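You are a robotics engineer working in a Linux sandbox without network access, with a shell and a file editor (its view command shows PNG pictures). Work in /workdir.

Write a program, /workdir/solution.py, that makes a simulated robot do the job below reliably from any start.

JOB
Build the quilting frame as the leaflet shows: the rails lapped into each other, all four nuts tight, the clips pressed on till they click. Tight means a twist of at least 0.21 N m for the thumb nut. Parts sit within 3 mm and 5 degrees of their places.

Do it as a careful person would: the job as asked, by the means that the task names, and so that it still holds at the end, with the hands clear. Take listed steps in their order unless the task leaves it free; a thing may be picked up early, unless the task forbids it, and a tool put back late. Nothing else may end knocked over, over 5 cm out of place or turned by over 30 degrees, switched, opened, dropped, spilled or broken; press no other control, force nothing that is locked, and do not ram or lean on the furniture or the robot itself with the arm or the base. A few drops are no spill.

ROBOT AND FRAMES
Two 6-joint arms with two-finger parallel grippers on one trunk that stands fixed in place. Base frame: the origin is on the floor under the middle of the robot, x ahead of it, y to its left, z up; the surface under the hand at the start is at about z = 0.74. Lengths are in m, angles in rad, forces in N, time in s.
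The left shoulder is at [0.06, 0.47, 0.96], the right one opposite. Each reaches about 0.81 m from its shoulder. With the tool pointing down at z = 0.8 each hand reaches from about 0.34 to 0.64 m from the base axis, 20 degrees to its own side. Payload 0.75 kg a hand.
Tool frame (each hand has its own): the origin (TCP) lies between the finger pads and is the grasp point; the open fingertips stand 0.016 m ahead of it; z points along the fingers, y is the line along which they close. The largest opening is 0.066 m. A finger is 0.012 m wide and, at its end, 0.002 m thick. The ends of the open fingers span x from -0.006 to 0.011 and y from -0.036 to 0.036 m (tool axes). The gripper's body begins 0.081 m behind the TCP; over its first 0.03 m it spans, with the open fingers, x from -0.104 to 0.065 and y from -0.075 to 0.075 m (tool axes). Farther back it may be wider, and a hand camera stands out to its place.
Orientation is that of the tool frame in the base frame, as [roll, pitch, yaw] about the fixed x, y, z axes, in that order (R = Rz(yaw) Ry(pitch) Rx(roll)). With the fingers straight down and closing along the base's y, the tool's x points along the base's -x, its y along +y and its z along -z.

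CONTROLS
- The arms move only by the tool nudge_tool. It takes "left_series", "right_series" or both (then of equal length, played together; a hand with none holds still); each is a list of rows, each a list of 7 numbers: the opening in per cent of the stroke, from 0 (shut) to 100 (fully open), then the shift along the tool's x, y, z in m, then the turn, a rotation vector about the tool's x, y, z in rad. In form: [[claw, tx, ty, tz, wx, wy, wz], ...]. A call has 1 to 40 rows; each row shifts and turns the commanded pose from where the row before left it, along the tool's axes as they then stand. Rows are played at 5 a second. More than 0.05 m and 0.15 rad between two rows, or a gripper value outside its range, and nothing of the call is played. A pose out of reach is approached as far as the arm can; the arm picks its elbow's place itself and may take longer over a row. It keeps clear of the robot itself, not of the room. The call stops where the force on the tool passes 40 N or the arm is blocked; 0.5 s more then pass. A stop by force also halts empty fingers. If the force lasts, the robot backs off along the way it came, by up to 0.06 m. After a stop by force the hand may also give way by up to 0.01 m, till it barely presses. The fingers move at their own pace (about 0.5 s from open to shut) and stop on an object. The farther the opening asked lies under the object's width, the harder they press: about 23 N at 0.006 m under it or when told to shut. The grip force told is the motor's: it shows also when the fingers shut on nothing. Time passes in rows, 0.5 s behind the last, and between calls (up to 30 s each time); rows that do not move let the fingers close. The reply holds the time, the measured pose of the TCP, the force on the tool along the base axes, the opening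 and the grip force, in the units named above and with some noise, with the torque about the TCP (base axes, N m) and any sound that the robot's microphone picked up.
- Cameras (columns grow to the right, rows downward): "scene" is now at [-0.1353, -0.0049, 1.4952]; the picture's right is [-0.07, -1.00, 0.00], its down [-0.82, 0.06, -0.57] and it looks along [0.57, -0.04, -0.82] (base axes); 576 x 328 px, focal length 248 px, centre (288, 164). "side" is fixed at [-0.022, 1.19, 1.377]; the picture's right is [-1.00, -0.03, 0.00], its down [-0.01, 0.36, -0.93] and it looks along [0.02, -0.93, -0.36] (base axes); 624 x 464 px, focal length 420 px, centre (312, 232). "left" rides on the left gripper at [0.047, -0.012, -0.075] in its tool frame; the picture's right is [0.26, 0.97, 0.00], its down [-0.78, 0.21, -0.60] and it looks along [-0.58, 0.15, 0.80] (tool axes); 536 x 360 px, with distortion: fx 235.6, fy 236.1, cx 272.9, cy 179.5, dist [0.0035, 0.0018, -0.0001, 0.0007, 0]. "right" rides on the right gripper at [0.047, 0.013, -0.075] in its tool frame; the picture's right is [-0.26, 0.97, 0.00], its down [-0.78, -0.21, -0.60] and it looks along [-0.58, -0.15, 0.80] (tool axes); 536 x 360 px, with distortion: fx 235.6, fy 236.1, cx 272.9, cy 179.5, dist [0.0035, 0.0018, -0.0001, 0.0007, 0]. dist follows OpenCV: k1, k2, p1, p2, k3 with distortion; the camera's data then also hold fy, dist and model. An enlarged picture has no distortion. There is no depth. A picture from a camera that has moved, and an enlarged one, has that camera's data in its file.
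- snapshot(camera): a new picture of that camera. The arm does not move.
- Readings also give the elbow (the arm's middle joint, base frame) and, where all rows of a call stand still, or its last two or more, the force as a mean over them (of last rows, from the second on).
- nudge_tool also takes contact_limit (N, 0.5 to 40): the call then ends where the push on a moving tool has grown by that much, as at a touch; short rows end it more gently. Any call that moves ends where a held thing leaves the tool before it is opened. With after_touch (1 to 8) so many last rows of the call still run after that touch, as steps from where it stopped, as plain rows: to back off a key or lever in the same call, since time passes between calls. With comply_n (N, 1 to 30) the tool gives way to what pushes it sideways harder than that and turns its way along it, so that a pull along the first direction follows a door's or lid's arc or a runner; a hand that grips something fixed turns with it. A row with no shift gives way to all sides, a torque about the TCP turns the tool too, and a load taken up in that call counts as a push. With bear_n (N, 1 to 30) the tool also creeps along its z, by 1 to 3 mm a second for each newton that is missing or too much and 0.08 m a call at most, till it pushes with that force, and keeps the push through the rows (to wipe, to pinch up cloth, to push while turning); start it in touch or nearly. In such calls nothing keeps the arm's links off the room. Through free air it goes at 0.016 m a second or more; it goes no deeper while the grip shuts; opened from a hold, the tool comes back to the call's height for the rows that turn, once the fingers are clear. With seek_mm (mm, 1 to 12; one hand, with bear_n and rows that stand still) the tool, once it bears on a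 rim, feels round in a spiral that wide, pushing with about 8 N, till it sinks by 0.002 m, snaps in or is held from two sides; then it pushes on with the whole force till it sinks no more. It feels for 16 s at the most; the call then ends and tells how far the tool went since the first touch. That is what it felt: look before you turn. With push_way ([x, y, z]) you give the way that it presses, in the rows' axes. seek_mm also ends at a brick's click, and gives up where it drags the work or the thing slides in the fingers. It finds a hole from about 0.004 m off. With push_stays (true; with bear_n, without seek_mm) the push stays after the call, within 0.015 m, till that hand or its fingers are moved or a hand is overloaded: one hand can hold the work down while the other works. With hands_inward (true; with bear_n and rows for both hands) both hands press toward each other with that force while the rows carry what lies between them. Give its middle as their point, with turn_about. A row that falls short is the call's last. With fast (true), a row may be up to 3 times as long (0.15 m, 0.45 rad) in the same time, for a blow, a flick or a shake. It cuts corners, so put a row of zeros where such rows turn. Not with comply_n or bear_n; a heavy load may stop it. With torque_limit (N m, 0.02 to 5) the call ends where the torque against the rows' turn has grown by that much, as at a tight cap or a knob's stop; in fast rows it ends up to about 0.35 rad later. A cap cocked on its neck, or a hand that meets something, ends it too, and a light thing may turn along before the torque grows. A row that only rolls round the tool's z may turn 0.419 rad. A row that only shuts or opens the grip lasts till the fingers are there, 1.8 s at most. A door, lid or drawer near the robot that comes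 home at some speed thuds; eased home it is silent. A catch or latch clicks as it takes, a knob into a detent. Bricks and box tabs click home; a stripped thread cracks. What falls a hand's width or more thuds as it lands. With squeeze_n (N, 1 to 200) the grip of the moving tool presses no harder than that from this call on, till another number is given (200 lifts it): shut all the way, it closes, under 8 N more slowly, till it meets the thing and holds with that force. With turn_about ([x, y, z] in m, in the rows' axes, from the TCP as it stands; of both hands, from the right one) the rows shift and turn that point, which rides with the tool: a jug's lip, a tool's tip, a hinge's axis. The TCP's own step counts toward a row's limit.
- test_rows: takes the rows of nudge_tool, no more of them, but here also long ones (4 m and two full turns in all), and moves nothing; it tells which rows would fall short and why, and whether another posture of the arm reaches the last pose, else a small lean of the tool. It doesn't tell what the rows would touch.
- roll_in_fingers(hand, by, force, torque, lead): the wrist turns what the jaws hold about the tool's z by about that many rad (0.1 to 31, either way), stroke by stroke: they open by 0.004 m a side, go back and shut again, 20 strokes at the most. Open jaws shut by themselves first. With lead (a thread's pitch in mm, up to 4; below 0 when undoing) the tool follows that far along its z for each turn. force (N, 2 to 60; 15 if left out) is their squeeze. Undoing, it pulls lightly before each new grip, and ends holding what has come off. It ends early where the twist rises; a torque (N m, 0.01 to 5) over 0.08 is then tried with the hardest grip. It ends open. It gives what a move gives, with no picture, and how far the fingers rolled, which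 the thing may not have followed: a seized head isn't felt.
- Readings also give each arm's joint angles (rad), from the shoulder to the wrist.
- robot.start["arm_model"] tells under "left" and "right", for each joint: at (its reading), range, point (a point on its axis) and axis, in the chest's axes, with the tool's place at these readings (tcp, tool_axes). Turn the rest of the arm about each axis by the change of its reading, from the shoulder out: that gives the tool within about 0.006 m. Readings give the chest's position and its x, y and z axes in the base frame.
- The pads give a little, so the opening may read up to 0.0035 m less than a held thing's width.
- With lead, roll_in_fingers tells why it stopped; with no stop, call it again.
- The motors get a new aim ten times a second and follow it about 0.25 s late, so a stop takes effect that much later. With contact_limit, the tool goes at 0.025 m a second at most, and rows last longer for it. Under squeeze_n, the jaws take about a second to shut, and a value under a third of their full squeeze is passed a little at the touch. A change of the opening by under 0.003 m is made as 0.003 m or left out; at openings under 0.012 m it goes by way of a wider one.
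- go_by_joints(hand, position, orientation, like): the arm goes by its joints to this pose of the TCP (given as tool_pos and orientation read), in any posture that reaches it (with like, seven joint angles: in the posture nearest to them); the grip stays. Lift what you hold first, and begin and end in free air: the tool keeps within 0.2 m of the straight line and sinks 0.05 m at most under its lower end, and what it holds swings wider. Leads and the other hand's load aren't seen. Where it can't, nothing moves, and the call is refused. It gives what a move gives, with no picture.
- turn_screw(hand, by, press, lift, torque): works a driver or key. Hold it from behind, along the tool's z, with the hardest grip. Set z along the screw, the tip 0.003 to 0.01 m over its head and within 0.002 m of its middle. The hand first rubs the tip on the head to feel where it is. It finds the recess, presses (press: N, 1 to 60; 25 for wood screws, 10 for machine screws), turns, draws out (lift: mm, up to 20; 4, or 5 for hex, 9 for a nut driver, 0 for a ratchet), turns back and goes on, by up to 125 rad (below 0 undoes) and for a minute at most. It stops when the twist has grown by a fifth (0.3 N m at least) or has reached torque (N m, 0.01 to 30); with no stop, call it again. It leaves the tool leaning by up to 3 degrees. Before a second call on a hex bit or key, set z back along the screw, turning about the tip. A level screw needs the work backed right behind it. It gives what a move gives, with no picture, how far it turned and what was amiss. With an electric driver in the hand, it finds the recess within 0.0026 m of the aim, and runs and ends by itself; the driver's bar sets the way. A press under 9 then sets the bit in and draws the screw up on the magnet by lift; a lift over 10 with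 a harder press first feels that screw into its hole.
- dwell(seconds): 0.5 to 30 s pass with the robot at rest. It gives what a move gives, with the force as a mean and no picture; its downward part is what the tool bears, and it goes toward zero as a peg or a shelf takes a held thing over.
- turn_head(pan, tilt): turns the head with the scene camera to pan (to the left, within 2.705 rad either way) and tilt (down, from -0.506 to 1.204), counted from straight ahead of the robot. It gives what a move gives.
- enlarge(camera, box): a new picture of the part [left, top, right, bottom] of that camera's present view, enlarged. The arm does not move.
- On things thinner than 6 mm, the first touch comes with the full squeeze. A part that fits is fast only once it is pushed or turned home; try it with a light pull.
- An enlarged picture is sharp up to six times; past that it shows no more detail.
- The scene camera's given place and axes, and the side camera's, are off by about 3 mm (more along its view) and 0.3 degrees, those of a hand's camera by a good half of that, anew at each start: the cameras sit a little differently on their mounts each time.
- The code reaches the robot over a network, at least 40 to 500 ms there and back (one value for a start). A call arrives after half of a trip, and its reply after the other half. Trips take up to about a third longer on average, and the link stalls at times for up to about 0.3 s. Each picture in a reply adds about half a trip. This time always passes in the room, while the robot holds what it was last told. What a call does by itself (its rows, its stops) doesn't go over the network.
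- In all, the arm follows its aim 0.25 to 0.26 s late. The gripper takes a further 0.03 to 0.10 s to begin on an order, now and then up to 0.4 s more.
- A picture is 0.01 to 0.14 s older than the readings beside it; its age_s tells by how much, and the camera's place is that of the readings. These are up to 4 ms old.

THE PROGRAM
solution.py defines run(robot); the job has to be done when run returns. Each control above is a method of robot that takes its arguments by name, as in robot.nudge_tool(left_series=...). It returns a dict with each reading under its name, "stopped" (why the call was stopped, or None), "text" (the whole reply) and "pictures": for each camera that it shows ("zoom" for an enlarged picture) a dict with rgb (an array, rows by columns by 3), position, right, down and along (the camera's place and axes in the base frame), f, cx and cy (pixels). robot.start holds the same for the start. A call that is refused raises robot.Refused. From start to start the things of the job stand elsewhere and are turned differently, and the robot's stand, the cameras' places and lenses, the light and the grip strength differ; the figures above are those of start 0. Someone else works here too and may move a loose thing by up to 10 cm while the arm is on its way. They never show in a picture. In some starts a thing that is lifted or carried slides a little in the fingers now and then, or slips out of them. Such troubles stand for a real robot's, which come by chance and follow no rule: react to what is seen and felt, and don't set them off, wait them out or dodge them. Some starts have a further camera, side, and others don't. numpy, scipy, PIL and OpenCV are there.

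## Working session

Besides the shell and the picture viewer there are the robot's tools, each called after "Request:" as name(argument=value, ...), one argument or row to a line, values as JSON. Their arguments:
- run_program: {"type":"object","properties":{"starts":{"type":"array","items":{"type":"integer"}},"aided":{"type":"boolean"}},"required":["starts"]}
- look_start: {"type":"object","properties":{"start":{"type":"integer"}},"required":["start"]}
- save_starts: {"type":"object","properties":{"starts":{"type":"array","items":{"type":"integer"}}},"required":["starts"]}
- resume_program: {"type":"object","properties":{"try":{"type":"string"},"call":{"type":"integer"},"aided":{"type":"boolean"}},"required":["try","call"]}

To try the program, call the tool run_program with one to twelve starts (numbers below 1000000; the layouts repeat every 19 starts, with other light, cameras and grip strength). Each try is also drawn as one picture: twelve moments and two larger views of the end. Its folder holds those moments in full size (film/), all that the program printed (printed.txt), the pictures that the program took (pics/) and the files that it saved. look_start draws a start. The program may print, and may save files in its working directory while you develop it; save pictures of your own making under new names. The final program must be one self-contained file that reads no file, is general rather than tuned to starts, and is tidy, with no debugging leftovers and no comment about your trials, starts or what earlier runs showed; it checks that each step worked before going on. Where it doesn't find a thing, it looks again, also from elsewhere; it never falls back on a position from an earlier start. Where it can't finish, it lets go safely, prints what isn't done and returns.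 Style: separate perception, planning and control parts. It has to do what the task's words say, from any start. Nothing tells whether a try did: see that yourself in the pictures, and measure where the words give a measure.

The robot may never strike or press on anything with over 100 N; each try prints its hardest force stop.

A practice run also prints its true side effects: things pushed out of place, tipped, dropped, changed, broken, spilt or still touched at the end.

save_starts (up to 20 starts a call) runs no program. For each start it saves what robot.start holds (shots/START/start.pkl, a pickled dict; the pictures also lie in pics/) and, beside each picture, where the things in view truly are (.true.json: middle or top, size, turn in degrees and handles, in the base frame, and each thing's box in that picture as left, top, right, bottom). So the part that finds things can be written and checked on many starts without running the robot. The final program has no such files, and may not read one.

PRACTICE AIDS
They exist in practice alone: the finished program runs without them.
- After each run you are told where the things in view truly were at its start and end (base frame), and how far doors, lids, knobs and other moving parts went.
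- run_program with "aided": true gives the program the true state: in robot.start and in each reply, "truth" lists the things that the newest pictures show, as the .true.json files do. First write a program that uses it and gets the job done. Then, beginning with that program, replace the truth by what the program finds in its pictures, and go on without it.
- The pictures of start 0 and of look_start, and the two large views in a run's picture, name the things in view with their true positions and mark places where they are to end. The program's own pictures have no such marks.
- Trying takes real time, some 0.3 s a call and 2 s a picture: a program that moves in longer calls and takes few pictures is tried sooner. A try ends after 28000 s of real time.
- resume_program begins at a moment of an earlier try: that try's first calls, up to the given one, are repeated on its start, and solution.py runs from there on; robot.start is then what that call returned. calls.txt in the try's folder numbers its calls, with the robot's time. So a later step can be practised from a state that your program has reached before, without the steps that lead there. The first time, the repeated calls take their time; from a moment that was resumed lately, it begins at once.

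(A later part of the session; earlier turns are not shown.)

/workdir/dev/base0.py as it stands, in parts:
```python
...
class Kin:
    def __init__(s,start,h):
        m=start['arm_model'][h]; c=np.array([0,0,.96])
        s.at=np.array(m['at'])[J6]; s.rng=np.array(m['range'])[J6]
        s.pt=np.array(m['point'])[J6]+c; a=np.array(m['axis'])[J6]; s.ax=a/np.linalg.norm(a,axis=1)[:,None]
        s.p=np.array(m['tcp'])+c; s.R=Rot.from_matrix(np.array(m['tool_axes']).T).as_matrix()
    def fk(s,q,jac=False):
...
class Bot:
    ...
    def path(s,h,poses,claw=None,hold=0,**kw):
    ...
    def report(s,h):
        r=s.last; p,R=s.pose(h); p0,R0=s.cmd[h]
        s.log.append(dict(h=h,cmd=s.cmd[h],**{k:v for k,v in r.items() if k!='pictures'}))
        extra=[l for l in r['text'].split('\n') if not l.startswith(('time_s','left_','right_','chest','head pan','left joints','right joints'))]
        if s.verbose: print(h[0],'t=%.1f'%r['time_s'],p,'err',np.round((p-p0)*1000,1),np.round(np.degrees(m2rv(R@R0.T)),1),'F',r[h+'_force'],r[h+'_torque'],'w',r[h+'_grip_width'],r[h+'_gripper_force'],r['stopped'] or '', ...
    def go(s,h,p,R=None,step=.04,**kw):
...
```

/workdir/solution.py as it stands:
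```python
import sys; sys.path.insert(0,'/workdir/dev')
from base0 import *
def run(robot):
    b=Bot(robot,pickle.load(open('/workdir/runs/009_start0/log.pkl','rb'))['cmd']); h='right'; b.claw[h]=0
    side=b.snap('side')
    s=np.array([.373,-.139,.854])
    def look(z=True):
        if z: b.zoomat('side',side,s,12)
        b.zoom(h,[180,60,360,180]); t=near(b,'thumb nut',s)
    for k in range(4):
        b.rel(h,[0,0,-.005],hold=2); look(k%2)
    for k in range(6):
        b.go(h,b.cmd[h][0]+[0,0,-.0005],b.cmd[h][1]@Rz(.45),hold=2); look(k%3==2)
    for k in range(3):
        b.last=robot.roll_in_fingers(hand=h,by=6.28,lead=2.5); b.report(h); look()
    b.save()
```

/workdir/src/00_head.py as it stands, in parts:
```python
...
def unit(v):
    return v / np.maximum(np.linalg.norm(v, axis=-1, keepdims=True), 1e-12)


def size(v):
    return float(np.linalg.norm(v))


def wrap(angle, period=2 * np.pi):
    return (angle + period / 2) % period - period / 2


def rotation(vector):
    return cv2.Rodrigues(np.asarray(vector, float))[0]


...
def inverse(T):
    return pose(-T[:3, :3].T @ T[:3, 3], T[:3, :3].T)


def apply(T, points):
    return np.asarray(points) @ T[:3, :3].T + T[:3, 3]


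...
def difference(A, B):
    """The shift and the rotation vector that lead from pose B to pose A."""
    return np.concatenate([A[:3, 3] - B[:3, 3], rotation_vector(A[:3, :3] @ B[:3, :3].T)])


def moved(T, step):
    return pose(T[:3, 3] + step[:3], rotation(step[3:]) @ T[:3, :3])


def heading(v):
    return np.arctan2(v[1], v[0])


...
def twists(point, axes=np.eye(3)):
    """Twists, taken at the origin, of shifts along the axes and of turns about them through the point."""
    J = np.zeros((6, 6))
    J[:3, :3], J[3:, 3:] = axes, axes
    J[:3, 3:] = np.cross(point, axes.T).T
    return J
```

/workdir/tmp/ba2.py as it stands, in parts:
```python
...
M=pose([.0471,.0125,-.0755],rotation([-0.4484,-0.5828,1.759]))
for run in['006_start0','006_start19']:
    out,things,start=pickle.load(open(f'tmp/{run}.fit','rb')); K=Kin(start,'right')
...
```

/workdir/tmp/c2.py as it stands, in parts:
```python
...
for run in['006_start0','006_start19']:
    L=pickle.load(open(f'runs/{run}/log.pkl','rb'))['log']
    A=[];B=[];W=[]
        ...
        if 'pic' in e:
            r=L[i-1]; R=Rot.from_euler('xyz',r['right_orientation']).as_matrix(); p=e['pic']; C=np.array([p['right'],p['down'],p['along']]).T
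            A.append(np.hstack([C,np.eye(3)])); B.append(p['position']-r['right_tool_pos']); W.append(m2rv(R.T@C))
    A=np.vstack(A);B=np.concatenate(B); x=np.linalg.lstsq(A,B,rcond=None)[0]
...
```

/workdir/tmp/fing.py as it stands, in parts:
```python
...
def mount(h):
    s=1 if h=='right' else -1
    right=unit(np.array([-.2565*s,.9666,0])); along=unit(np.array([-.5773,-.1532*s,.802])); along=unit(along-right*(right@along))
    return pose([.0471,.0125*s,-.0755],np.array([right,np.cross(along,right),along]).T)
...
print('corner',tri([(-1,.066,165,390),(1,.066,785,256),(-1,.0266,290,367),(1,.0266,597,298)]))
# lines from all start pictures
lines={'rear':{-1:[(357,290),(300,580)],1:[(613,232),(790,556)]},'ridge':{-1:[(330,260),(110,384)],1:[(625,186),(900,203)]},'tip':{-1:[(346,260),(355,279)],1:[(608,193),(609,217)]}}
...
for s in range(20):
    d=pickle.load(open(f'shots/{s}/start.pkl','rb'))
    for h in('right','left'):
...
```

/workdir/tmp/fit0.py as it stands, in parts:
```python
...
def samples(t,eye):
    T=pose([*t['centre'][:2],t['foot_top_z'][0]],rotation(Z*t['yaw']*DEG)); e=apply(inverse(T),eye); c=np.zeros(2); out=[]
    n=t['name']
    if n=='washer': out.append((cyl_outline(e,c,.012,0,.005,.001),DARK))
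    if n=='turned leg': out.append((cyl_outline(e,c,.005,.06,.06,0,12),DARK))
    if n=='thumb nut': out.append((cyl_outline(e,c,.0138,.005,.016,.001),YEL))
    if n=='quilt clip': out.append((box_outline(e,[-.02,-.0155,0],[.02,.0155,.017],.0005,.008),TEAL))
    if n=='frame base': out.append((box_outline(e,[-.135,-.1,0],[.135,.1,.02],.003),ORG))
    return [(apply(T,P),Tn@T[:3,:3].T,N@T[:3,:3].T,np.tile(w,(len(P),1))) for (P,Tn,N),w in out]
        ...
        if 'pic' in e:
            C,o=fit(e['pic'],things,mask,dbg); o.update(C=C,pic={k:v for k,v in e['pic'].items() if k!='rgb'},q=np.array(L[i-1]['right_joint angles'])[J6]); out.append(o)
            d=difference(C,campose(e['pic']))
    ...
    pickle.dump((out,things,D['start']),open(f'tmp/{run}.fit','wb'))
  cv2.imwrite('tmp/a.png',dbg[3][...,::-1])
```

```bash
cd /workdir; cat > src/10_kin.py <<'EOF'

class Kinematics:
    """One arm as its motors know it. Joint angles are counted as on the right arm."""

    def __init__(self, model, chest):
        used = [0, 1, 3, 4, 5, 6]
        points = np.array(model["point"])[used] + chest
        self.shoulder, elbow, wrist = points[1], points[2], points[4]
        self.upper, self.fore = size(elbow - self.shoulder), size(wrist - elbow)
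        self.hand = size(np.array(model["tcp"]) + chest - wrist)
        outward = unit((wrist - self.shoulder) * [1, 1, 0])
        self.lean = np.arctan2((elbow - self.shoulder) @ outward, (elbow - self.shoulder)[2]) - model["at"][1]
        self.low, self.high = np.array(model["range"])[used].T

    def chain(self, q):
        """The tool's pose, and for each joint a point on it and the axes of the link that it turns."""
        axes, R = [], np.eye(3)
        for axis, angle in zip((Z, Y, Y, Z, Y, Z), q + np.array([0, self.lean, -self.lean, 0, 0, 0])):
            R = R @ rotation(axis * angle)
            axes.append(R)
        elbow = self.shoulder + self.upper * axes[1][:, 2]
        wrist = elbow + self.fore * axes[2][:, 2]
        return pose(wrist + self.hand * R[:, 2], R), np.array([self.shoulder] * 2 + [elbow] + [wrist] * 3), axes

    def forward(self, q):
        return self.chain(q)[0]

    def solve(self, T):
        """Joint angles for a pose or a stack of poses; out of reach the elbow comes out straight."""
        R = T[..., :3, :3]
        wrist = T[..., :3, 3] - self.hand * R[..., 2] - self.shoulder
        span = np.linalg.norm(wrist, axis=-1)
        turn = np.arctan2(wrist[..., 1], wrist[..., 0])
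        bend = np.arccos(np.clip((span ** 2 - self.upper ** 2 - self.fore ** 2) / (2 * self.upper * self.fore), -1, 1))
        upper = np.arccos(wrist[..., 2] / span) - np.arctan2(self.fore * np.sin(bend),
                                                            self.upper + self.fore * np.cos(bend))
        c, s, ct, st = np.cos(upper + bend), np.sin(upper + bend), np.cos(turn), np.sin(turn)
        forearm = np.stack([np.stack(row, -1) for row in ((c * ct, c * st, -s), (-st, ct, 0 * c), (s * ct, s * st, c))], -2)
        W = forearm @ R
        return np.stack([turn, upper - self.lean, bend + self.lean, np.arctan2(W[..., 1, 2], W[..., 0, 2]),
                         np.arccos(np.clip(W[..., 2, 2], -1, 1)), np.arctan2(W[..., 2, 1], -W[..., 2, 0])], -1)

    def slack(self, q):
        """How far, in rad, a posture keeps from the joints' ends, a straight elbow and a straight wrist."""
        low, high = self.low + 0.1, self.high - 0.1
        low[2], low[4] = self.lean + 0.25, 0.2
        return np.minimum(q - low, high - q).min(axis=-1)

EOF
cat > src/20_shapes.py <<'EOF'

# ======================================================================================
# The kit: shapes of its parts, each with its origin in the middle of its underside
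# ======================================================================================

# A tone lists the ways in which a surface's log colour may stand out from what lies beside it.
DARK = [[-.33, -.33, -.33]]
ORANGE = [[1, 0, -1]]
TEAL = [[-1, 1, 0]]
BRASS = [[-0.4, 1.5, -1.1], [0.3, 0.4, -1]]
WHITE = [[.33, .33, .33], [-1, 0, 1]]
WOOD = [[1, 0, -1], [.3, .3, .3], [-.15, -.15, -.15]]
STEEL = [[-1, 0, 1], [.15, .15, .15], [-.15, -.15, -.15]]


def rounded(eye, points, tangents, outward, bevel):
    """Outline points of a solid whose edges are rounded, with their tangents and outward normals."""
    normals = unit(np.cross(tangents, points - eye))
    normals *= np.sign(np.sum(normals * outward, axis=1))[:, None]
    return points + bevel * normals, tangents, normals


def spread(length, spacing):
    count = max(1, int(length / spacing))
    return (np.arange(count) + 0.5) / count * length


class Cylinder:
    """An upright cylinder; its measures are given in mm."""

    def __init__(self, radius, bottom, top, tone, bevel=0.5, at=(0, 0)):
        self.radius, self.bottom, self.top, self.bevel = np.array([radius, bottom, top, bevel]) * MM
        self.at, self.tone = np.array([*at, 0]) * MM, tone

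    def outline(self, eye, spacing):
        radius, bottom, top = self.radius - self.bevel, self.bottom + self.bevel, self.top - self.bevel
        facing = heading(eye - self.at)
        half = np.arccos(min(1, radius / max(size((eye - self.at)[:2]), 1e-9)))
        angles = facing + spread(2 * np.pi, min(0.4, spacing / self.radius))
        near = np.abs(wrap(angles - facing)) < half
        upper = near != (eye[2] > top)
        radial = np.stack([np.cos(angles), np.sin(angles), 0 * angles], 1)
        heights, tangents = np.where(upper, top, bottom), np.cross(Z, radial)
        outward = radial + np.where(upper, 1, -1)[:, None] * Z
        if half > 0:
            along = bottom + spread(top - bottom, spacing)
            for angle in (facing - half, facing + half):
                side = np.tile([np.cos(angle), np.sin(angle), 0], (len(along), 1))
                radial, outward = np.vstack([radial, side]), np.vstack([outward, side])
                heights, tangents = np.append(heights, along), np.vstack([tangents, 0 * side + Z])
        return rounded(eye, self.at + radius * radial + heights[:, None] * Z, tangents, outward, self.bevel)

    def crossing(self, eye, rays):
        """Where each ray from the eye enters, in ray lengths; infinite for a miss."""
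        start = (eye - self.at)[:2]
        a, b = np.sum(rays[:, :2] ** 2, axis=1) + 1e-12, rays[:, :2] @ start
        square = b * b - a * (start @ start - self.radius ** 2)
        root = np.sqrt(np.maximum(square, 0))
        ends = (np.array([self.bottom, self.top]) - eye[2]) / (rays[:, 2:] + 1e-12)
        enter, leave = np.maximum((-b - root) / a, ends.min(1)), np.minimum((root - b) / a, ends.max(1))
        return np.where((square > 0) & (enter < leave) & (enter > 0), enter, np.inf)

    def distance(self, points):
        beside = np.linalg.norm(points[..., :2] - self.at[:2], axis=-1) - self.radius
        beyond = np.maximum(self.bottom - points[..., 2], points[..., 2] - self.top)
        return np.hypot(np.maximum(beside, 0), np.maximum(beyond, 0)) + np.minimum(np.maximum(beside, beyond), 0)


class Block:
    """A box between two corners; its measures are given in mm."""

    def __init__(self, xs, ys, zs, tone, bevel=0.5):
        self.low, self.high = np.sort([xs, ys, zs]).T * MM
        self.bevel, self.tone = bevel * MM, tone

    def outline(self, eye, spacing):
        corners = np.array([self.low + self.bevel, self.high - self.bevel])
        seen = np.array([eye < corners[0], eye > corners[1]])
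        edges = [np.zeros((0, 3, 3))]
        for k, a, b in itertools.product(range(3), (0, 1), (0, 1)):
            i, j = (k + 1) % 3, (k + 2) % 3
            if seen[a, i] != seen[b, j]:
                along = corners[0, k] + spread(corners[1, k] - corners[0, k], spacing)
                edge = np.zeros((len(along), 3, 3))
                edge[:, 0, i], edge[:, 0, j], edge[:, 0, k] = corners[a, i], corners[b, j], along
                edge[:, 1, k], edge[:, 2, i], edge[:, 2, j] = 1, 2 * a - 1, 2 * b - 1
                edges.append(edge)
        return rounded(eye, *np.concatenate(edges).transpose(1, 0, 2), self.bevel)

    def crossing(self, eye, rays):
        a, b = (self.low - eye) / (rays + 1e-12), (self.high - eye) / (rays + 1e-12)
        enter, leave = np.minimum(a, b).max(1), np.maximum(a, b).min(1)
        return np.where((enter < leave) & (enter > 0), enter, np.inf)

    def distance(self, points):
        beyond = np.maximum(self.low - points, points - self.high)
        return np.linalg.norm(np.maximum(beyond, 0), axis=-1) + np.minimum(beyond.max(axis=-1), 0)


class Bore:
    """The mouth of an upright hole, facing up or down; its measures are given in mm."""

    def __init__(self, radius, height, facing=1, at=(0, 0), tone=DARK):
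        self.radius, self.at, self.facing, self.tone = radius * MM, np.array([*at, height]) * MM, facing, tone

    def outline(self, eye, spacing):
        angles = spread(2 * np.pi, min(0.5, spacing / self.radius))
        if unit(eye - self.at)[2] * self.facing < 0.2:
            angles = angles[:0]
        radial = np.stack([np.cos(angles), np.sin(angles), 0 * angles], 1)
        return rounded(eye, self.at + self.radius * radial, np.cross(Z, radial), radial, 0)


class Kind:
    def __init__(self, name, extent, solids, bores=()):
        self.name, self.extent, self.solids, self.bores = name, np.array(extent) * MM, solids, list(bores)
        self.height = self.extent[2]
        self.middle = Z * self.height / 2


def rail_kind(name, hole, lap):
    solids = [Block((12 - hole, hole - 12), (-12, 12), (0, 18), WOOD)]
    bores = []
    for s in (-1, 1):
        solids += [Block((s * (hole - 12), s * (hole + 12)), (-12, 12), lap, WOOD),
                   Block((s * (hole + 12), s * (hole + 24)), (-12, 12), (0, 18), WOOD)]
        bores += [Bore(5, lap[1], 1, (s * hole, 0)), Bore(5, lap[0], -1, (s * hole, 0))]
    return Kind(name, (2 * hole + 48, 24, 18), solids, bores)


STUDS = [(110, 75), (-110, 75), (-110, -75), (110, -75)]
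BASE = Kind("base", (270, 200, 114), [Block((-135, 135), (-100, 100), (0, 20), ORANGE, 3)]
            + [Cylinder(4, 20, 114, STEEL, 1.2, at) for at in STUDS])
LEG = Kind("leg", (24, 24, 60), [Cylinder(12, 0, 60, WHITE, 1)], [Bore(4.6, 60), Bore(4.6, 0, -1)])
LONG_RAIL = rail_kind("long rail", 110, (0, 9))
SHORT_RAIL = rail_kind("short rail", 75, (9, 18))
WASHER = Kind("washer", (24, 24, 5), [Cylinder(12, 0, 5, DARK, 1)])
NUT = Kind("thumb nut", (28, 28, 16), [Cylinder(13.7, 5, 16, BRASS, 1), Cylinder(8, 0, 5, BRASS)],
           [Bore(4.3, 16), Bore(4.3, 0, -1)])
CLIP = Kind("clip", (40, 31, 17), [Block((-20, 20), (-15.3, 15.3), (14, 17), TEAL)]
            + [Block((-20, 20), (s * 12.3, s * 15.3), (0, 15), TEAL) for s in (-1, 1)])

TABLE = 0.74

EOF
cat > src/30_belief.py <<'EOF'

# ======================================================================================
# Perception: one Kalman filter holds the errors of arms and cameras and the parts' poses
# ======================================================================================

class Belief:
    CAPACITY = 320

    def __init__(self):
        self.x = np.zeros(self.CAPACITY)
        self.P = np.zeros((self.CAPACITY, self.CAPACITY))
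        self.used = 0

    def add(self, sigmas):
        index = np.arange(self.used, self.used + len(sigmas))
        self.used += len(sigmas)
        self.reset(index, sigmas)
        return index

    def reset(self, index, sigmas, kept=0.0):
        """Forgets what is known of some unknowns, but for the share that is kept."""
        self.x[index] *= kept
        self.P[index, :] *= kept
        self.P[:, index] *= kept
        self.loosen(index, np.asarray(sigmas) * np.sqrt(1 - kept ** 2))

    def loosen(self, index, sigmas):
        self.P[index, index] += np.square(sigmas)


def doubt(shift, turn):
    """Standard deviations of a pose, from mm and degrees."""
    return np.concatenate([np.ones(3) * shift * MM, np.ones(3) * turn * DEG])


class Body:
    """A part, placed in the room, on another body or in a hand."""

    def __init__(self, belief, kind):
        self.belief, self.kind, self.index = belief, kind, belief.add(np.zeros(6))
        self.parent, self.anchor, self.known = None, pose(), False

    def put(self, T, sigmas, parent=None):
        self.parent, self.known = parent, True
        self.anchor = inverse(self.frame()) @ T @ pose(self.kind.middle)
        self.belief.reset(self.index, sigmas)

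    def loosen(self, sigmas):
        self.belief.loosen(self.index, sigmas)

    def frame(self):
        return self.parent.pose() if self.parent else pose()

    def local(self):
        return moved(self.anchor, self.belief.x[self.index]) @ pose(-self.kind.middle)

    def pose(self):
        return self.frame() @ self.local()

    def middle(self):
        return apply(self.pose(), self.kind.middle)

    def jacobian(self):
        J = self.parent.jacobian() if self.parent else np.zeros((6, Belief.CAPACITY))
        J[:, self.index] += twists(self.middle(), self.frame()[:3, :3])
        return J


class Hand:
    """Where a hand and its camera truly are, given what the motors read."""

    PLAY = np.array([1.2, 1.2, 1.2, 2.0, 2.0, 2.0]) * 1e-3
    ERRORS = np.concatenate([[12, 10, 12, 35, 30, 25],      # the joints' zeros
                             [3, 5, 5, 4, 4, 2],            # their gains
                             [2] * 12,                      # lean of their axes
                             [8, 8],                        # sag of shoulder and elbow
                             [2.5, 2.5, 2.5]]) * 1e-3       # the shoulder's place
    # A finger, in mm from its pad: convex pieces that hide things, and clean edges with their outward side.
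    FINGER = [np.array(piece) * MM for piece in (
        [(-2, 0, 16), (7.5, 0, 16), (7.5, 3.6, 16), (-28, 7, -55), (24, 6, -45), (19, 27, -40), (-10, 40, -60)],
        [(23, 7, -42), (21, 32, -38), (28, 9, -50), (27, 36, -48), (20, 48, -50), (27, 8, -66), (27, 40, -66),
         (-28, 7, -55), (-20, 8, -75), (0, 60, -70)])]
    EDGES = np.array([[(-1.5, 0, 16), (7.1, 0, 16.2), (0, -1, 1)],
                      [(-2.6, 0.1, 14), (-12.8, 2.9, -14), (-1, -1, 0)],
                      [(7.6, 4.4, 14), (12.6, 14.3, -10), (1, 0, 1)]]) * MM

    def __init__(self, belief, name, start):
        self.belief, self.name = belief, name
        self.kinematics = Kinematics(start["arm_model"][name], np.array(start["chest position"]))
        self.index = belief.add(np.concatenate([self.PLAY, self.ERRORS]))
        self.mount_index = belief.add(doubt(2, 0.25))
        model = start["arm_model"][name]
        tool = pose(np.add(model["tcp"], start["chest position"]), nearest_axes(model["tool_axes"]))
        self.mount = inverse(tool) @ camera_pose(start["pictures"][name])
        self.bias = difference(tool, self.reading(start))
        self.q = self.seen_q = self.kinematics.solve(tool)
        self.width = start[name + "_grip_width"]

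    def reading(self, reply):
        return pose(reply[self.name + "_tool_pos"], Rotation.from_euler("xyz", reply[self.name + "_orientation"]).as_matrix())

    def read(self, reply):
        self.q = self.kinematics.solve(moved(self.reading(reply), self.bias))
        self.width = reply[self.name + "_grip_width"]

    def read_picture(self, picture):
        """Takes the posture from a picture; the more the arm has moved, the less is known of its joints' play."""
        self.q = self.kinematics.solve(camera_pose(picture) @ inverse(self.mount))
        self.belief.reset(self.index[:6], self.PLAY, np.exp(-size(self.q - self.seen_q) / 0.8))
        self.seen_q = self.q

    def error_twists(self, q):
        tool, points, links = self.kinematics.chain(q)
        turns = np.array([twists(point, axes)[:, 3:] for point, axes in zip(points, links)])
        joints = np.arange(6)
        own = turns[joints, :, [2, 1, 1, 2, 1, 2]].T
        levers = np.linalg.norm((points[4] - points[1:3])[:, :2], axis=1)
        return tool, np.hstack([own, own, own * (q - [0, 0.3, 1.5, 0, 1, 0]), turns[:, :, 0].T,
                                turns[joints, :, [1, 2, 2, 1, 2, 1]].T, own[:, 1:3] * levers, np.eye(6)[:, :3]])

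    def pose(self, q=None):
        tool, errors = self.error_twists(self.q if q is None else q)
        step = errors @ self.belief.x[self.index]
        return moved(tool, np.concatenate([step[:3] + np.cross(step[3:], tool[:3, 3]), step[3:]]))

    def posture(self, T):
        """The motor angles at which the hand truly has a pose."""
        aim = T
        for _ in range(3):
            q = self.kinematics.solve(aim)
            aim = moved(T, difference(self.kinematics.forward(q), self.pose(q)))
        return self.kinematics.solve(aim)

    def jacobian(self):
        J = np.zeros((6, Belief.CAPACITY))
        J[:, self.index] = self.error_twists(self.q)[1]
        return J

    def camera(self):
        tool, J = self.pose(), self.jacobian()
        T = tool @ moved(self.mount, self.belief.x[self.mount_index])
        J[:, self.mount_index] = twists(T[:3, 3], tool[:3, :3])
        return T, J

    def on_fingers(self, points):
        return [(points + Y * self.width / 2) * [1, side, 1] for side in (-1, 1)]


class Head:
    """Where the scene camera truly is."""

    name = "scene"

    def __init__(self, belief):
        self.belief, self.index, self.given = belief, belief.add(doubt([3, 3, 7], 0.35)), pose()

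    def read_picture(self, picture):
        self.given = camera_pose(picture)

    def camera(self):
        T = self.given @ moved(pose(), self.belief.x[self.index])
        J = np.zeros((6, Belief.CAPACITY))
        J[:, self.index] = twists(T[:3, 3], T[:3, :3])
        return T, J


def nearest_axes(rows):
    return Rotation.from_matrix(np.array(rows, float).T).as_matrix()


def camera_pose(picture):
    return pose(picture["position"], nearest_axes([picture["right"], picture["down"], picture["along"]]))


class View:
    """A picture with its lens."""

    def __init__(self, picture, owner):
        self.owner, self.rgb = owner, np.asarray(picture["rgb"])
        self.smooth = cv2.GaussianBlur(self.rgb.astype(np.float32), (0, 0), 0.8)
        self.shape = np.array(self.rgb.shape[1::-1])
        self.focal = np.array([picture["f"], picture.get("fy", picture["f"])])
        self.centre = np.array([picture["cx"], picture["cy"]]) - 0.5
        self.dist = picture.get("dist", np.zeros(5))
        self.locate()

    def locate(self):
        self.pose, self.jacobian = self.owner.camera()
        self.eye = self.pose[:3, 3]

    def depth(self, points):
        return (points - self.eye) @ self.pose[:3, 2]

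    def project(self, points):
        local = (points - self.eye) @ self.pose[:3, :3]
        x, y = np.moveaxis(local[..., :2] / np.maximum(local[..., 2:], 0.003), -1, 0)
        k1, k2, p1, p2, _ = self.dist
        r2 = np.minimum(x * x + y * y, 3)
        scale = 1 + k1 * r2 + k2 * r2 * r2 + 2 * p1 * y + 2 * p2 * x
        return np.stack([x * scale + p2 * r2, y * scale + p1 * r2], -1) * self.focal + self.centre

    def on_plane(self, pixels, height):
        flat = (np.asarray(pixels) - self.centre) / self.focal
        rays = np.concatenate([flat, np.ones_like(flat[..., :1])], -1) @ self.pose[:3, :3].T
        return self.eye + rays * (height - self.eye[2]) / rays[..., 2:]

    def free(self):
        """A mask of the pixels that no finger hides."""
        mask = np.ones(self.rgb.shape[:2], np.uint8)
        if isinstance(self.owner, Hand):
            tool = self.owner.pose()
            for piece in Hand.FINGER:
                for corners in self.owner.on_fingers(piece):
                    hull = cv2.convexHull(np.clip(self.project(apply(tool, corners)), -2e4, 2e4).astype(np.int32))
                    cv2.fillConvexPoly(mask, hull, 0)
                    cv2.polylines(mask, [hull], True, 0, int(2 + 0.022 * self.focal[0]))
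        return mask > 0

EOF
cat > src/35_fit.py <<'EOF'

class Outline:
    """Points on the visible outlines of some bodies, kept in the bodies' own axes."""

    def __init__(self, view, bodies, others=(), fingers=False):
        self.view, self.owners, pieces = view, [], []
        poses = {body: body.pose() for body in [*bodies, *others]}
        for body in bodies:
            eye = apply(inverse(poses[body]), view.eye)
            spacing = np.clip(7 * size(eye) / view.focal[0], 0.0012, 0.004) * (2 if body.kind.extent[0] > 0.1 else 1)
            pieces += [(*shape.outline(eye, spacing), shape.tone, len(self.owners), isinstance(shape, Bore))
                       for shape in body.kind.solids + body.kind.bores]
            self.owners.append(body)
        if fingers:
            for edges, side in zip(view.owner.on_fingers(Hand.EDGES), (-1, 1)):
                for (a, b, _), outward in zip(edges, Hand.EDGES[:, 2] * [1, side, 1]):
                    points = a + spread(1, 0.16)[:, None] * (b - a)
                    pieces.append((*rounded(view.owner.mount[:3, 3], points, 0 * points + unit(b - a), outward, 0),
                                   DARK, len(self.owners), False))
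            self.owners.append(view.owner)
        counts = [len(piece[0]) for piece in pieces]
        self.local = np.stack([np.vstack([piece[k] for piece in pieces]) for k in range(3)], 1)
        self.tones = np.repeat([np.resize(piece[3], (3, 3)) for piece in pieces], counts, 0).astype(np.float32)
        self.owner = np.repeat([piece[4] for piece in pieces], counts)
        self.bore = np.repeat([piece[5] for piece in pieces], counts)
        self.keep(self.in_picture(len(bodies)))
        self.keep(self.unhidden(poses))

    def keep(self, chosen):
        self.local, self.tones, self.owner, self.bore = (a[chosen] for a in (self.local, self.tones, self.owner, self.bore))

    def placed(self):
        poses = np.array([owner.pose() for owner in self.owners])[self.owner]
        points, tangents, normals = np.einsum("nij,nkj->kni", poses[:, :3, :3], self.local)
        return points + poses[:, :3, 3], tangents, normals

    def in_picture(self, body_count):
        points = self.placed()[0]
        pixels = self.view.project(points)
        inside = (self.view.depth(points) > 0.02) & np.all((pixels > 4) & (pixels < self.view.shape - 5), axis=1)
        column, row = pixels[inside].astype(int).T
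        inside[inside] = self.view.free()[row, column] | (self.owner[inside] == body_count)
        return inside

    def unhidden(self, poses):
        """Points that nothing covers, and that don't stand against more of the same material."""
        points, _, normals = self.placed()
        rays = points + 0.7 * MM * normals - self.view.eye
        front = 1 - 0.002 / np.linalg.norm(rays, axis=1)
        visible = np.ones(len(points), bool)
        for body, T in poses.items():
            eye, local = apply(inverse(T), self.view.eye), rays @ T[:3, :3]
            for solid in body.kind.solids:
                crossing = solid.crossing(eye, local)
                alike = np.all(self.tones == np.resize(solid.tone, (3, 3)).astype(np.float32), axis=(1, 2))
                visible &= (crossing > front) & ~(alike & ~self.bore & np.isfinite(crossing))
        return visible


class Edges:
    """What a picture shows across an outline, and how the outline would move with its bodies' twists."""

    STEP = 0.5

    def __init__(self, outline):
        self.outline, view = outline, outline.view
        points, tangents, normals = outline.placed()
        self.pixels = view.project(points)
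        slopes = np.stack([view.project(points + 1e-5 * axis) - self.pixels for axis in np.eye(3)], -1) / 1e-5
        self.along = unit(np.einsum("nij,nj->ni", slopes, tangents))
        self.across = self.along[:, ::-1] * [1, -1]
        self.across *= np.where(np.einsum("ni,nij,nj->n", self.across, slopes, normals) < 0, -1, 1)[:, None]
        gradient = np.einsum("ni,nij->nj", self.across, slopes)
        self.noise = np.hypot(0.4, 0.15 * MM * np.linalg.norm(gradient, axis=1))
        rows = np.zeros((len(points), len(outline.owners), 7))
        rows[np.arange(len(points)), outline.owner] = np.column_stack([gradient, np.cross(points, gradient), self.noise])
        self.rows = rows.reshape(len(points), -1)

    def scan(self, reach):
        """Rates every place within reach, in pixels, as the edge, and finds how far off the sharpest change lies."""
        offsets = np.arange(-int(reach / self.STEP) - 6, int(reach / self.STEP) + 7) * self.STEP
        line = self.pixels[:, None] + offsets[:, None] * self.across[:, None]
        colours = sum(cv2.remap(self.outline.view.smooth, (line + side * self.along[:, None]).astype(np.float32), None,
                                cv2.INTER_LINEAR, borderMode=cv2.BORDER_REPLICATE) for side in (-1.3, 0, 1.3)) / 3
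        logs = np.log(colours + 10)
        fall = np.einsum("nsc,nkc->nsk", logs[:, 4:-8] - logs[:, 8:-4], self.outline.tones).max(axis=2).clip(0)
        self.offsets, self.colours = offsets[6:-6], colours
        self.strength = fall ** 2 / (fall ** 2 + 0.045 ** 2) * np.sqrt(fall / (ndimage.maximum_filter1d(fall, 25) + 1e-6))
        self.peaks = np.where(fall >= ndimage.maximum_filter1d(fall, 5), self.strength, 0)
        self.peaks[:, [0, -1]] = 0

    def nearest(self, expected, tolerance):
        """For each point the offset of the likeliest edge round the expected one, and that edge's strength."""
        rating = self.peaks * np.exp(-0.5 * ((self.offsets - expected[:, None]) / tolerance[:, None]) ** 2)
        rows, best = np.arange(len(rating)), rating.argmax(axis=1)
        window = self.colours[rows[:, None], best[:, None] + np.arange(1, 12)]
        fall = np.einsum("nsc,nc->ns", -np.diff(window, axis=1), window[:, 2] - window[:, -3]).clip(0) ** 2 + 1e-9
        fine = fall @ (np.arange(10) - 4.5) / fall.sum(axis=1) * self.STEP
        return self.offsets[best] + fine, self.peaks[rows, best]

    def search(self, mean, covariance, random):
        """The twists that put the outline on edges best, by ever narrower rounds of guesses."""
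        values, vectors = np.linalg.eigh(covariance)
        root = vectors * np.sqrt(values.clip(0))
        effect = self.rows @ root
        _, gains, ways = np.linalg.svd(effect, full_matrices=False)
        ways = ways[gains > 2][:14]
        effect, centre = (effect @ ways.T).astype(np.float32), self.rows @ mean - self.offsets[0]
        width = np.median(np.linalg.norm(effect, axis=1))
        best, rows = np.zeros(len(ways)), np.arange(len(effect))
        for scale in (1.3, 0.8, 0.5, 0.3, 0.2, 0.12, 0.07):
            if scale * width < 0.6:
                break
            blur = max(1.0, 0.25 * scale * width / self.STEP)
            soft = ndimage.gaussian_filter1d(ndimage.maximum_filter1d(self.strength, int(blur) * 2 + 1), blur)
            guesses = best + scale * random.standard_normal((400, len(ways))) * np.linspace(0, 1, 400)[:, None] ** 0.3
            places = ((guesses @ effect.T + centre) / self.STEP + 0.5).astype(int).clip(0, len(self.offsets) - 1)
            best = guesses[np.argmax(soft[rows, places].sum(axis=1) - 0.5 * np.sum(guesses ** 2, axis=1))]
        return mean + root @ (ways.T @ best)

    def settle(self, twist, mean, covariance, trusted):
        """Robust least squares from a first guess; gives the normal equations and the points that agree."""
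        owner = self.outline.owner
        share = np.minimum(1, 40 / np.bincount(owner)[owner]) * trusted[owner]
        for slack in (6, 4, 3, 2, 2):
            found, strength = self.nearest(self.rows @ twist, slack * self.noise)
            misfit = (found - self.rows @ twist) / self.noise
            weight = share * strength / self.noise ** 2 / (1 + (misfit / slack) ** 2) ** 2
            information = self.rows.T @ (weight[:, None] * self.rows)
            pull = self.rows.T @ (weight * (found - self.rows @ mean))
            twist = mean + covariance @ np.linalg.solve(np.eye(len(mean)) + information @ covariance, pull)
        self.agree = (np.abs(found - self.rows @ twist) < 3 * self.noise) & (strength > 0.25)
        return information, pull


def fit_view(belief, view, bodies, others=(), fingers=False):
    """Corrects the belief by the bodies' outlines in a picture.

    Gives for each body that should be in view the share of its outline that was found.
    """
    outline = Outline(view, bodies, others, fingers)
    counts = np.bincount(outline.owner, minlength=len(outline.owners))
    outline.keep(counts[outline.owner] >= 8)
    if not len(outline.owner):
        return {}
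    before, random = belief.x.copy(), np.random.default_rng(0)
    trusted = counts >= 8
    for first in (True, False):
        A = np.vstack([np.vstack([owner.jacobian() - view.jacobian, np.zeros(Belief.CAPACITY)]) for owner in outline.owners])
        covariance = A @ belief.P @ A.T + np.diag(np.tile([0] * 6 + [0.5], len(outline.owners)))
        mean, edges = A @ (before - belief.x), Edges(outline)
        if first:
            spreads = np.sqrt(np.sum(edges.rows @ covariance * edges.rows, axis=1))
            edges.scan(min(90, 3.5 * np.percentile(spreads, 90) + 4 * edges.noise.max() + 2))
            guess = edges.search(mean, covariance, random)
            edges.settle(guess, mean, covariance, trusted)
            trusted &= np.bincount(outline.owner, edges.agree, len(counts)) > 0.45 * counts
        else:
            edges.scan(4 * edges.noise.max() + 3)
            guess = 0 * mean
        information, pull = edges.settle(guess, mean, covariance, trusted)
        gain = belief.P @ A.T @ np.linalg.inv(np.eye(len(mean)) + information @ covariance)
        belief.x = before + gain @ pull
        view.locate()
    belief.P -= gain @ information @ (A @ belief.P)
    belief.P = (belief.P + belief.P.T) / 2
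    found = np.bincount(outline.owner, edges.agree, len(counts))
    return {body: found[k] / counts[k] for k, body in enumerate(bodies) if counts[k] >= 8}

EOF
cat > build.py <<'EOF'
import glob,sys
src=''.join(open(f).read() for f in sorted(glob.glob('/workdir/src/*.py')))
open('/workdir/dev/core.py','w').write(src)
if 'final' in sys.argv: open('/workdir/solution.py','w').write(src.rstrip()+'\n')
EOF
cat > dev/dbg.py <<'EOF'
"""development hooks: overlays of every fit"""
import os
os.environ.setdefault('OPENBLAS_NUM_THREADS','1')
import core, cv2, numpy as np
np.set_printoptions(precision=2,suppress=True,linewidth=200)
LAST={}
_settle=core.Edges.settle
def settle(self,*a):
    r=_settle(self,*a); LAST['edges']=self; return r
core.Edges.settle=settle
def overlay(view,sc=1.5,gamma=.75):
    im=cv2.resize((255*(view.rgb/255)**gamma).astype(np.uint8),None,fx=sc,fy=sc,interpolation=cv2.INTER_CUBIC)
    m=cv2.resize(view.free().astype(np.uint8),None,fx=sc,fy=sc); cs,_=cv2.findContours(1-m,cv2.RETR_LIST,cv2.CHAIN_APPROX_SIMPLE); cv2.drawContours(im,cs,-1,(0,128,255),1)
    e=LAST.get('edges')
    if e is not None and e.outline.view is view:
        for p,a in zip(view.project(e.outline.placed()[0]),e.agree): cv2.circle(im,tuple((((p+.5)*sc-.5)*4).round().astype(int)),5,(0,255,0) if a else (255,0,0),-1,cv2.LINE_AA,2)
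    return im
def sheet(ims,cols,path):
    ims=list(ims); h=max(i.shape[0] for i in ims); w=max(i.shape[1] for i in ims)
    M=np.zeros((h*((len(ims)+cols-1)//cols),w*cols,3),np.uint8)
    for k,i in enumerate(ims): M[k//cols*h:k//cols*h+i.shape[0],k%cols*w:k%cols*w+i.shape[1]]=i
    cv2.imwrite(path,M[...,::-1])
KINDS={'frame base':core.BASE,'long rail':core.LONG_RAIL,'short rail':core.SHORT_RAIL,'turned leg':core.LEG,'washer':core.WASHER,'thumb nut':core.NUT,'quilt clip':core.CLIP}
def true_pose(t): return core.pose([*t['centre'][:2],t['centre'][2]-KINDS[t['name']].height/2],core.rotation(core.Z*t['yaw']*core.DEG))
EOF
cat > tmp/t1.py <<'EOF'
import sys,pickle,time; sys.path.insert(0,'/workdir/dev')
from dbg import *
from core import *
for run,s in[('006_start0',0),('006_start19',19)]:
    D=pickle.load(open(f'runs/{run}/log.pkl','rb')); L=D['log']; st=pickle.load(open(f'shots/{s}/start.pkl','rb'))
    things=list({(t['name'],tuple(t['centre'])):t for e in L for t in e.get('truth') or []}.values())
    B=Belief(); h=Hand(B,'right',st); print(h.mount[:3,3]*1000,h.bias*1000,h.q,st['right_joint angles'],Hand(Belief(),'left',st).q,st['left_joint angles'])
    bodies=[]
    for t in things:
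        b=Body(B,KINDS[t['name']]); T=true_pose(t); T[2,3]=t['foot_top_z'][0]; b.put(T,doubt([1,1,.2],[0,0,.7])); bodies.append(b)
    ims=[]
    for e in [e for e in L if 'pic' in e][:16]:
        t0=time.time(); h.read_picture(e['pic']); v=View(e['pic'],h); T0=h.pose()
        r=fit_view(B,v,bodies,fingers=True); d=difference(h.pose(),T0)
        print('%.2fs'%(time.time()-t0),d[:3]*1000,d[3:]/DEG,' '.join('%s%d'%(b.kind.name[:2],min(9,x*10)) for b,x in r.items())); ims.append(overlay(v))
    print(B.x[h.index[6:12]]*1000,B.x[h.mount_index]*1000)
sheet([ims[0],ims[5]],2,'tmp/a.png')
EOF
python3 build.py; python3 tmp/t1.py
```

```text
[ 46.24  12.64 -76.25] [ 0.1  -0.1  -0.1  -0.01  0.2   0.  ] [ 0.1  -0.31  1.9   0.    1.56  0.11] [0.105, -0.307, 0.0, 1.902, 0.0, 1.56, 0.105] [-1.15  0.78  0.7  -0.    1.67 -1.14] [1.148, 0.784, 0.0, 0.702, 0.002, 1.672, 1.141]
0.14s [-1.51 -3.75  0.65] [-0.15 -1.    1.59] ba6 lo5 sh3 lo7 sh7 le8 le9 wa9 th9 cl9 th9 cl9 wa9 cl9
0.06s [-0.62  6.23 -0.7 ] [0.04 0.51 1.21] ba8 le8 le8 le6 le8 th9 th9 th9 th9
0.06s [ 0.72  0.62 -0.36] [ 0.34 -0.13 -0.25] le8 le8 wa9 le7 wa9 wa9 th8 th8 wa9 th9 th9
0.07s [0.06 0.98 1.85] [ 0.31 -0.21  0.1 ] ba5 lo7 sh5 lo6 sh7 le7 le9 wa9 le7 th9 th9 cl9 wa9 th9
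0.06s [-0.27  0.35 -0.67] [-0.06 -0.03 -0.06] le9 wa9 le8 wa9 le9 wa9 th9 cl9 th7 cl7 th9
0.07s [-0.5  -0.15 -0.18] [-0.07  0.09 -0.07] ba7 lo6 sh7 lo5 sh8 le7 le8 wa9 le9 wa9 th9 th9 cl9 wa9 th5 cl9
0.06s [-0.76  1.64  0.51] [0.06 0.06 0.39] le8 wa9 le6 wa9 le7 wa9 th9 cl9 th9 cl8 th9
0.05s [-0.06 -0.   -0.38] [-0.07  0.08  0.02] le9 le9 le8 le8 th9 th9 wa9 th7 th8
0.06s [0.46 3.76 2.32] [ 0.02 -0.66  0.35] le7 wa9 le7 wa9 le7 wa9 cl9 th9 cl9 th9 cl9 th8
0.05s [0.34 0.43 0.21] [ 0.05 -0.03  0.02] ba9 le9 le7 le8 th9 th8 th6 th9
0.08s [ 0.04 -0.32 -0.02] [ 0.08  0.02 -0.11] ba7 lo7 sh4 lo5 sh7 le8 le9 wa9 le9 wa9 th9 cl9 th9 cl7 wa9 th5
0.06s [0.32 1.61 0.91] [ 0.13 -0.09  0.13] le8 le7 wa9 le7 wa9 le6 wa9 th9 th9 wa9 th9 th9
0.06s [-0.4   0.22 -0.85] [-0.22  0.22  0.14] ba9 le8 le7 wa9 le6 wa9 le4 wa9 th9 th8 th8 th9
0.06s [ 0.1   0.09 -0.05] [-0.08  0.04  0.04] ba9 le8 le7 wa9 le6 wa9 le4 wa9 th9 th8 wa9 th9 th9
0.06s [-0.82  0.86  0.03] [0.06 0.01 0.3 ] le8 le7 le6 wa9 le5 wa9 th8 th9 cl9 th7
0.05s [0.14 0.07 0.36] [ 0.   -0.07  0.02] le7 le6 wa9 le5 wa9 le5 wa9 th8 th9 cl9 th7
[ 11.04   1.74  -1.26 -21.44 -15.14 -13.78] [-0.87  1.53  1.37  3.96 -1.64  5.61]
[ 48.53  13.21 -76.55] [ 0.1  -0.1  -0.1   0.5   0.3   0.67] [ 0.27 -0.17  1.7   0.    1.63  0.27] [0.271, -0.173, 0.0, 1.696, 0.0, 1.632, 0.269] [-1.15  0.77  0.73 -0.    1.66 -1.14] [1.145, 0.771, 0.0, 0.726, 0.002, 1.662, 1.138]
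0.11s [ 1.48 -2.17  1.3 ] [-1.35 -0.8   1.34] ba7 lo9 sh5 lo8 sh7 le9 wa9 le9 wa9 th9 cl9 th9 cl9 cl9
0.06s [-2.49  1.83 -1.13] [-0.03  0.17  0.07] ba9 le8 le9 le7 le8 th9 th9 th9 th9
0.06s [-1.36  1.74 -0.37] [0.46 0.34 0.17] ba9 le8 le9 wa9 le7 wa9 wa9 th8 th8 th9 th9
0.07s [-0.51 -0.09  0.54] [ 0.04 -0.14  0.06] ba8 lo8 sh4 lo7 sh7 le7 wa9 le9 wa9 le7 th9 cl9 th9 cl9 th9
0.06s [0.76 1.25 0.4 ] [ 0.14 -0.12  0.03] le9 wa9 le8 wa9 le9 wa9 th9 cl9 th9 cl7 th9
0.07s [ 0.19 -1.08 -0.21] [-0.04 -0.02 -0.05] ba8 lo7 sh4 lo5 sh6 le8 wa9 le9 wa9 le9 wa9 th9 th9 cl9 th9 cl9
0.06s [0.16 1.2  0.69] [0.05 0.03 0.12] le8 wa9 le7 wa9 le7 wa9 th9 cl9 th9 cl8 th9
0.06s [-0.21 -0.22 -0.16] [-0.03  0.02  0.02] le9 wa9 le9 le9 le8 th9 th9 th9 th9
0.06s [-0.1   1.88 -0.06] [0.06 0.01 0.12] wa9 le7 wa9 le6 wa9 le8 wa9 cl9 th9 cl9 th9 cl9 th9
0.05s [ 0.02  0.33 -0.13] [0.02 0.   0.04] ba9 le7 le9 le7 le8 th9 th8 th9 th9
0.07s [ 0.12 -0.3  -0.02] [-0.01 -0.03  0.  ] ba9 lo7 sh5 lo7 sh8 le9 wa9 le9 wa9 le9 wa9 th9 cl9 th9 cl7 th8
0.06s [-0.5  -0.   -0.73] [ 0.07  0.12 -0.  ] ba9 le8 wa9 le7 wa9 le6 wa9 le6 wa9 th9 th8 th7 th9
0.06s [-0.25 -0.27  0.03] [-0.14 -0.05  0.08] ba9 le8 wa9 le8 wa9 le6 wa9 le5 wa9 th8 th8 th9 th9
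0.06s [-0.16 -0.03 -0.46] [-0.02  0.04 -0.  ] ba9 le8 wa9 le7 wa9 le6 wa9 le4 wa9 th9 th8 th8 th9
0.06s [-0.14  0.51 -0.16] [0.04 0.03 0.15] le8 le7 le5 wa9 le6 wa9 th9 th9 cl9 th8
0.05s [ 0.03 -0.06 -0.05] [-0.01 -0.01 -0.01] le9 le7 wa9 le6 wa9 le5 wa9 th9 th9 cl8 th8
[  6.08   2.47  -1.29 -26.27 -13.46  -9.9 ] [-0.86 -0.08  0.19  2.87 -4.97 -0.4 ]
```

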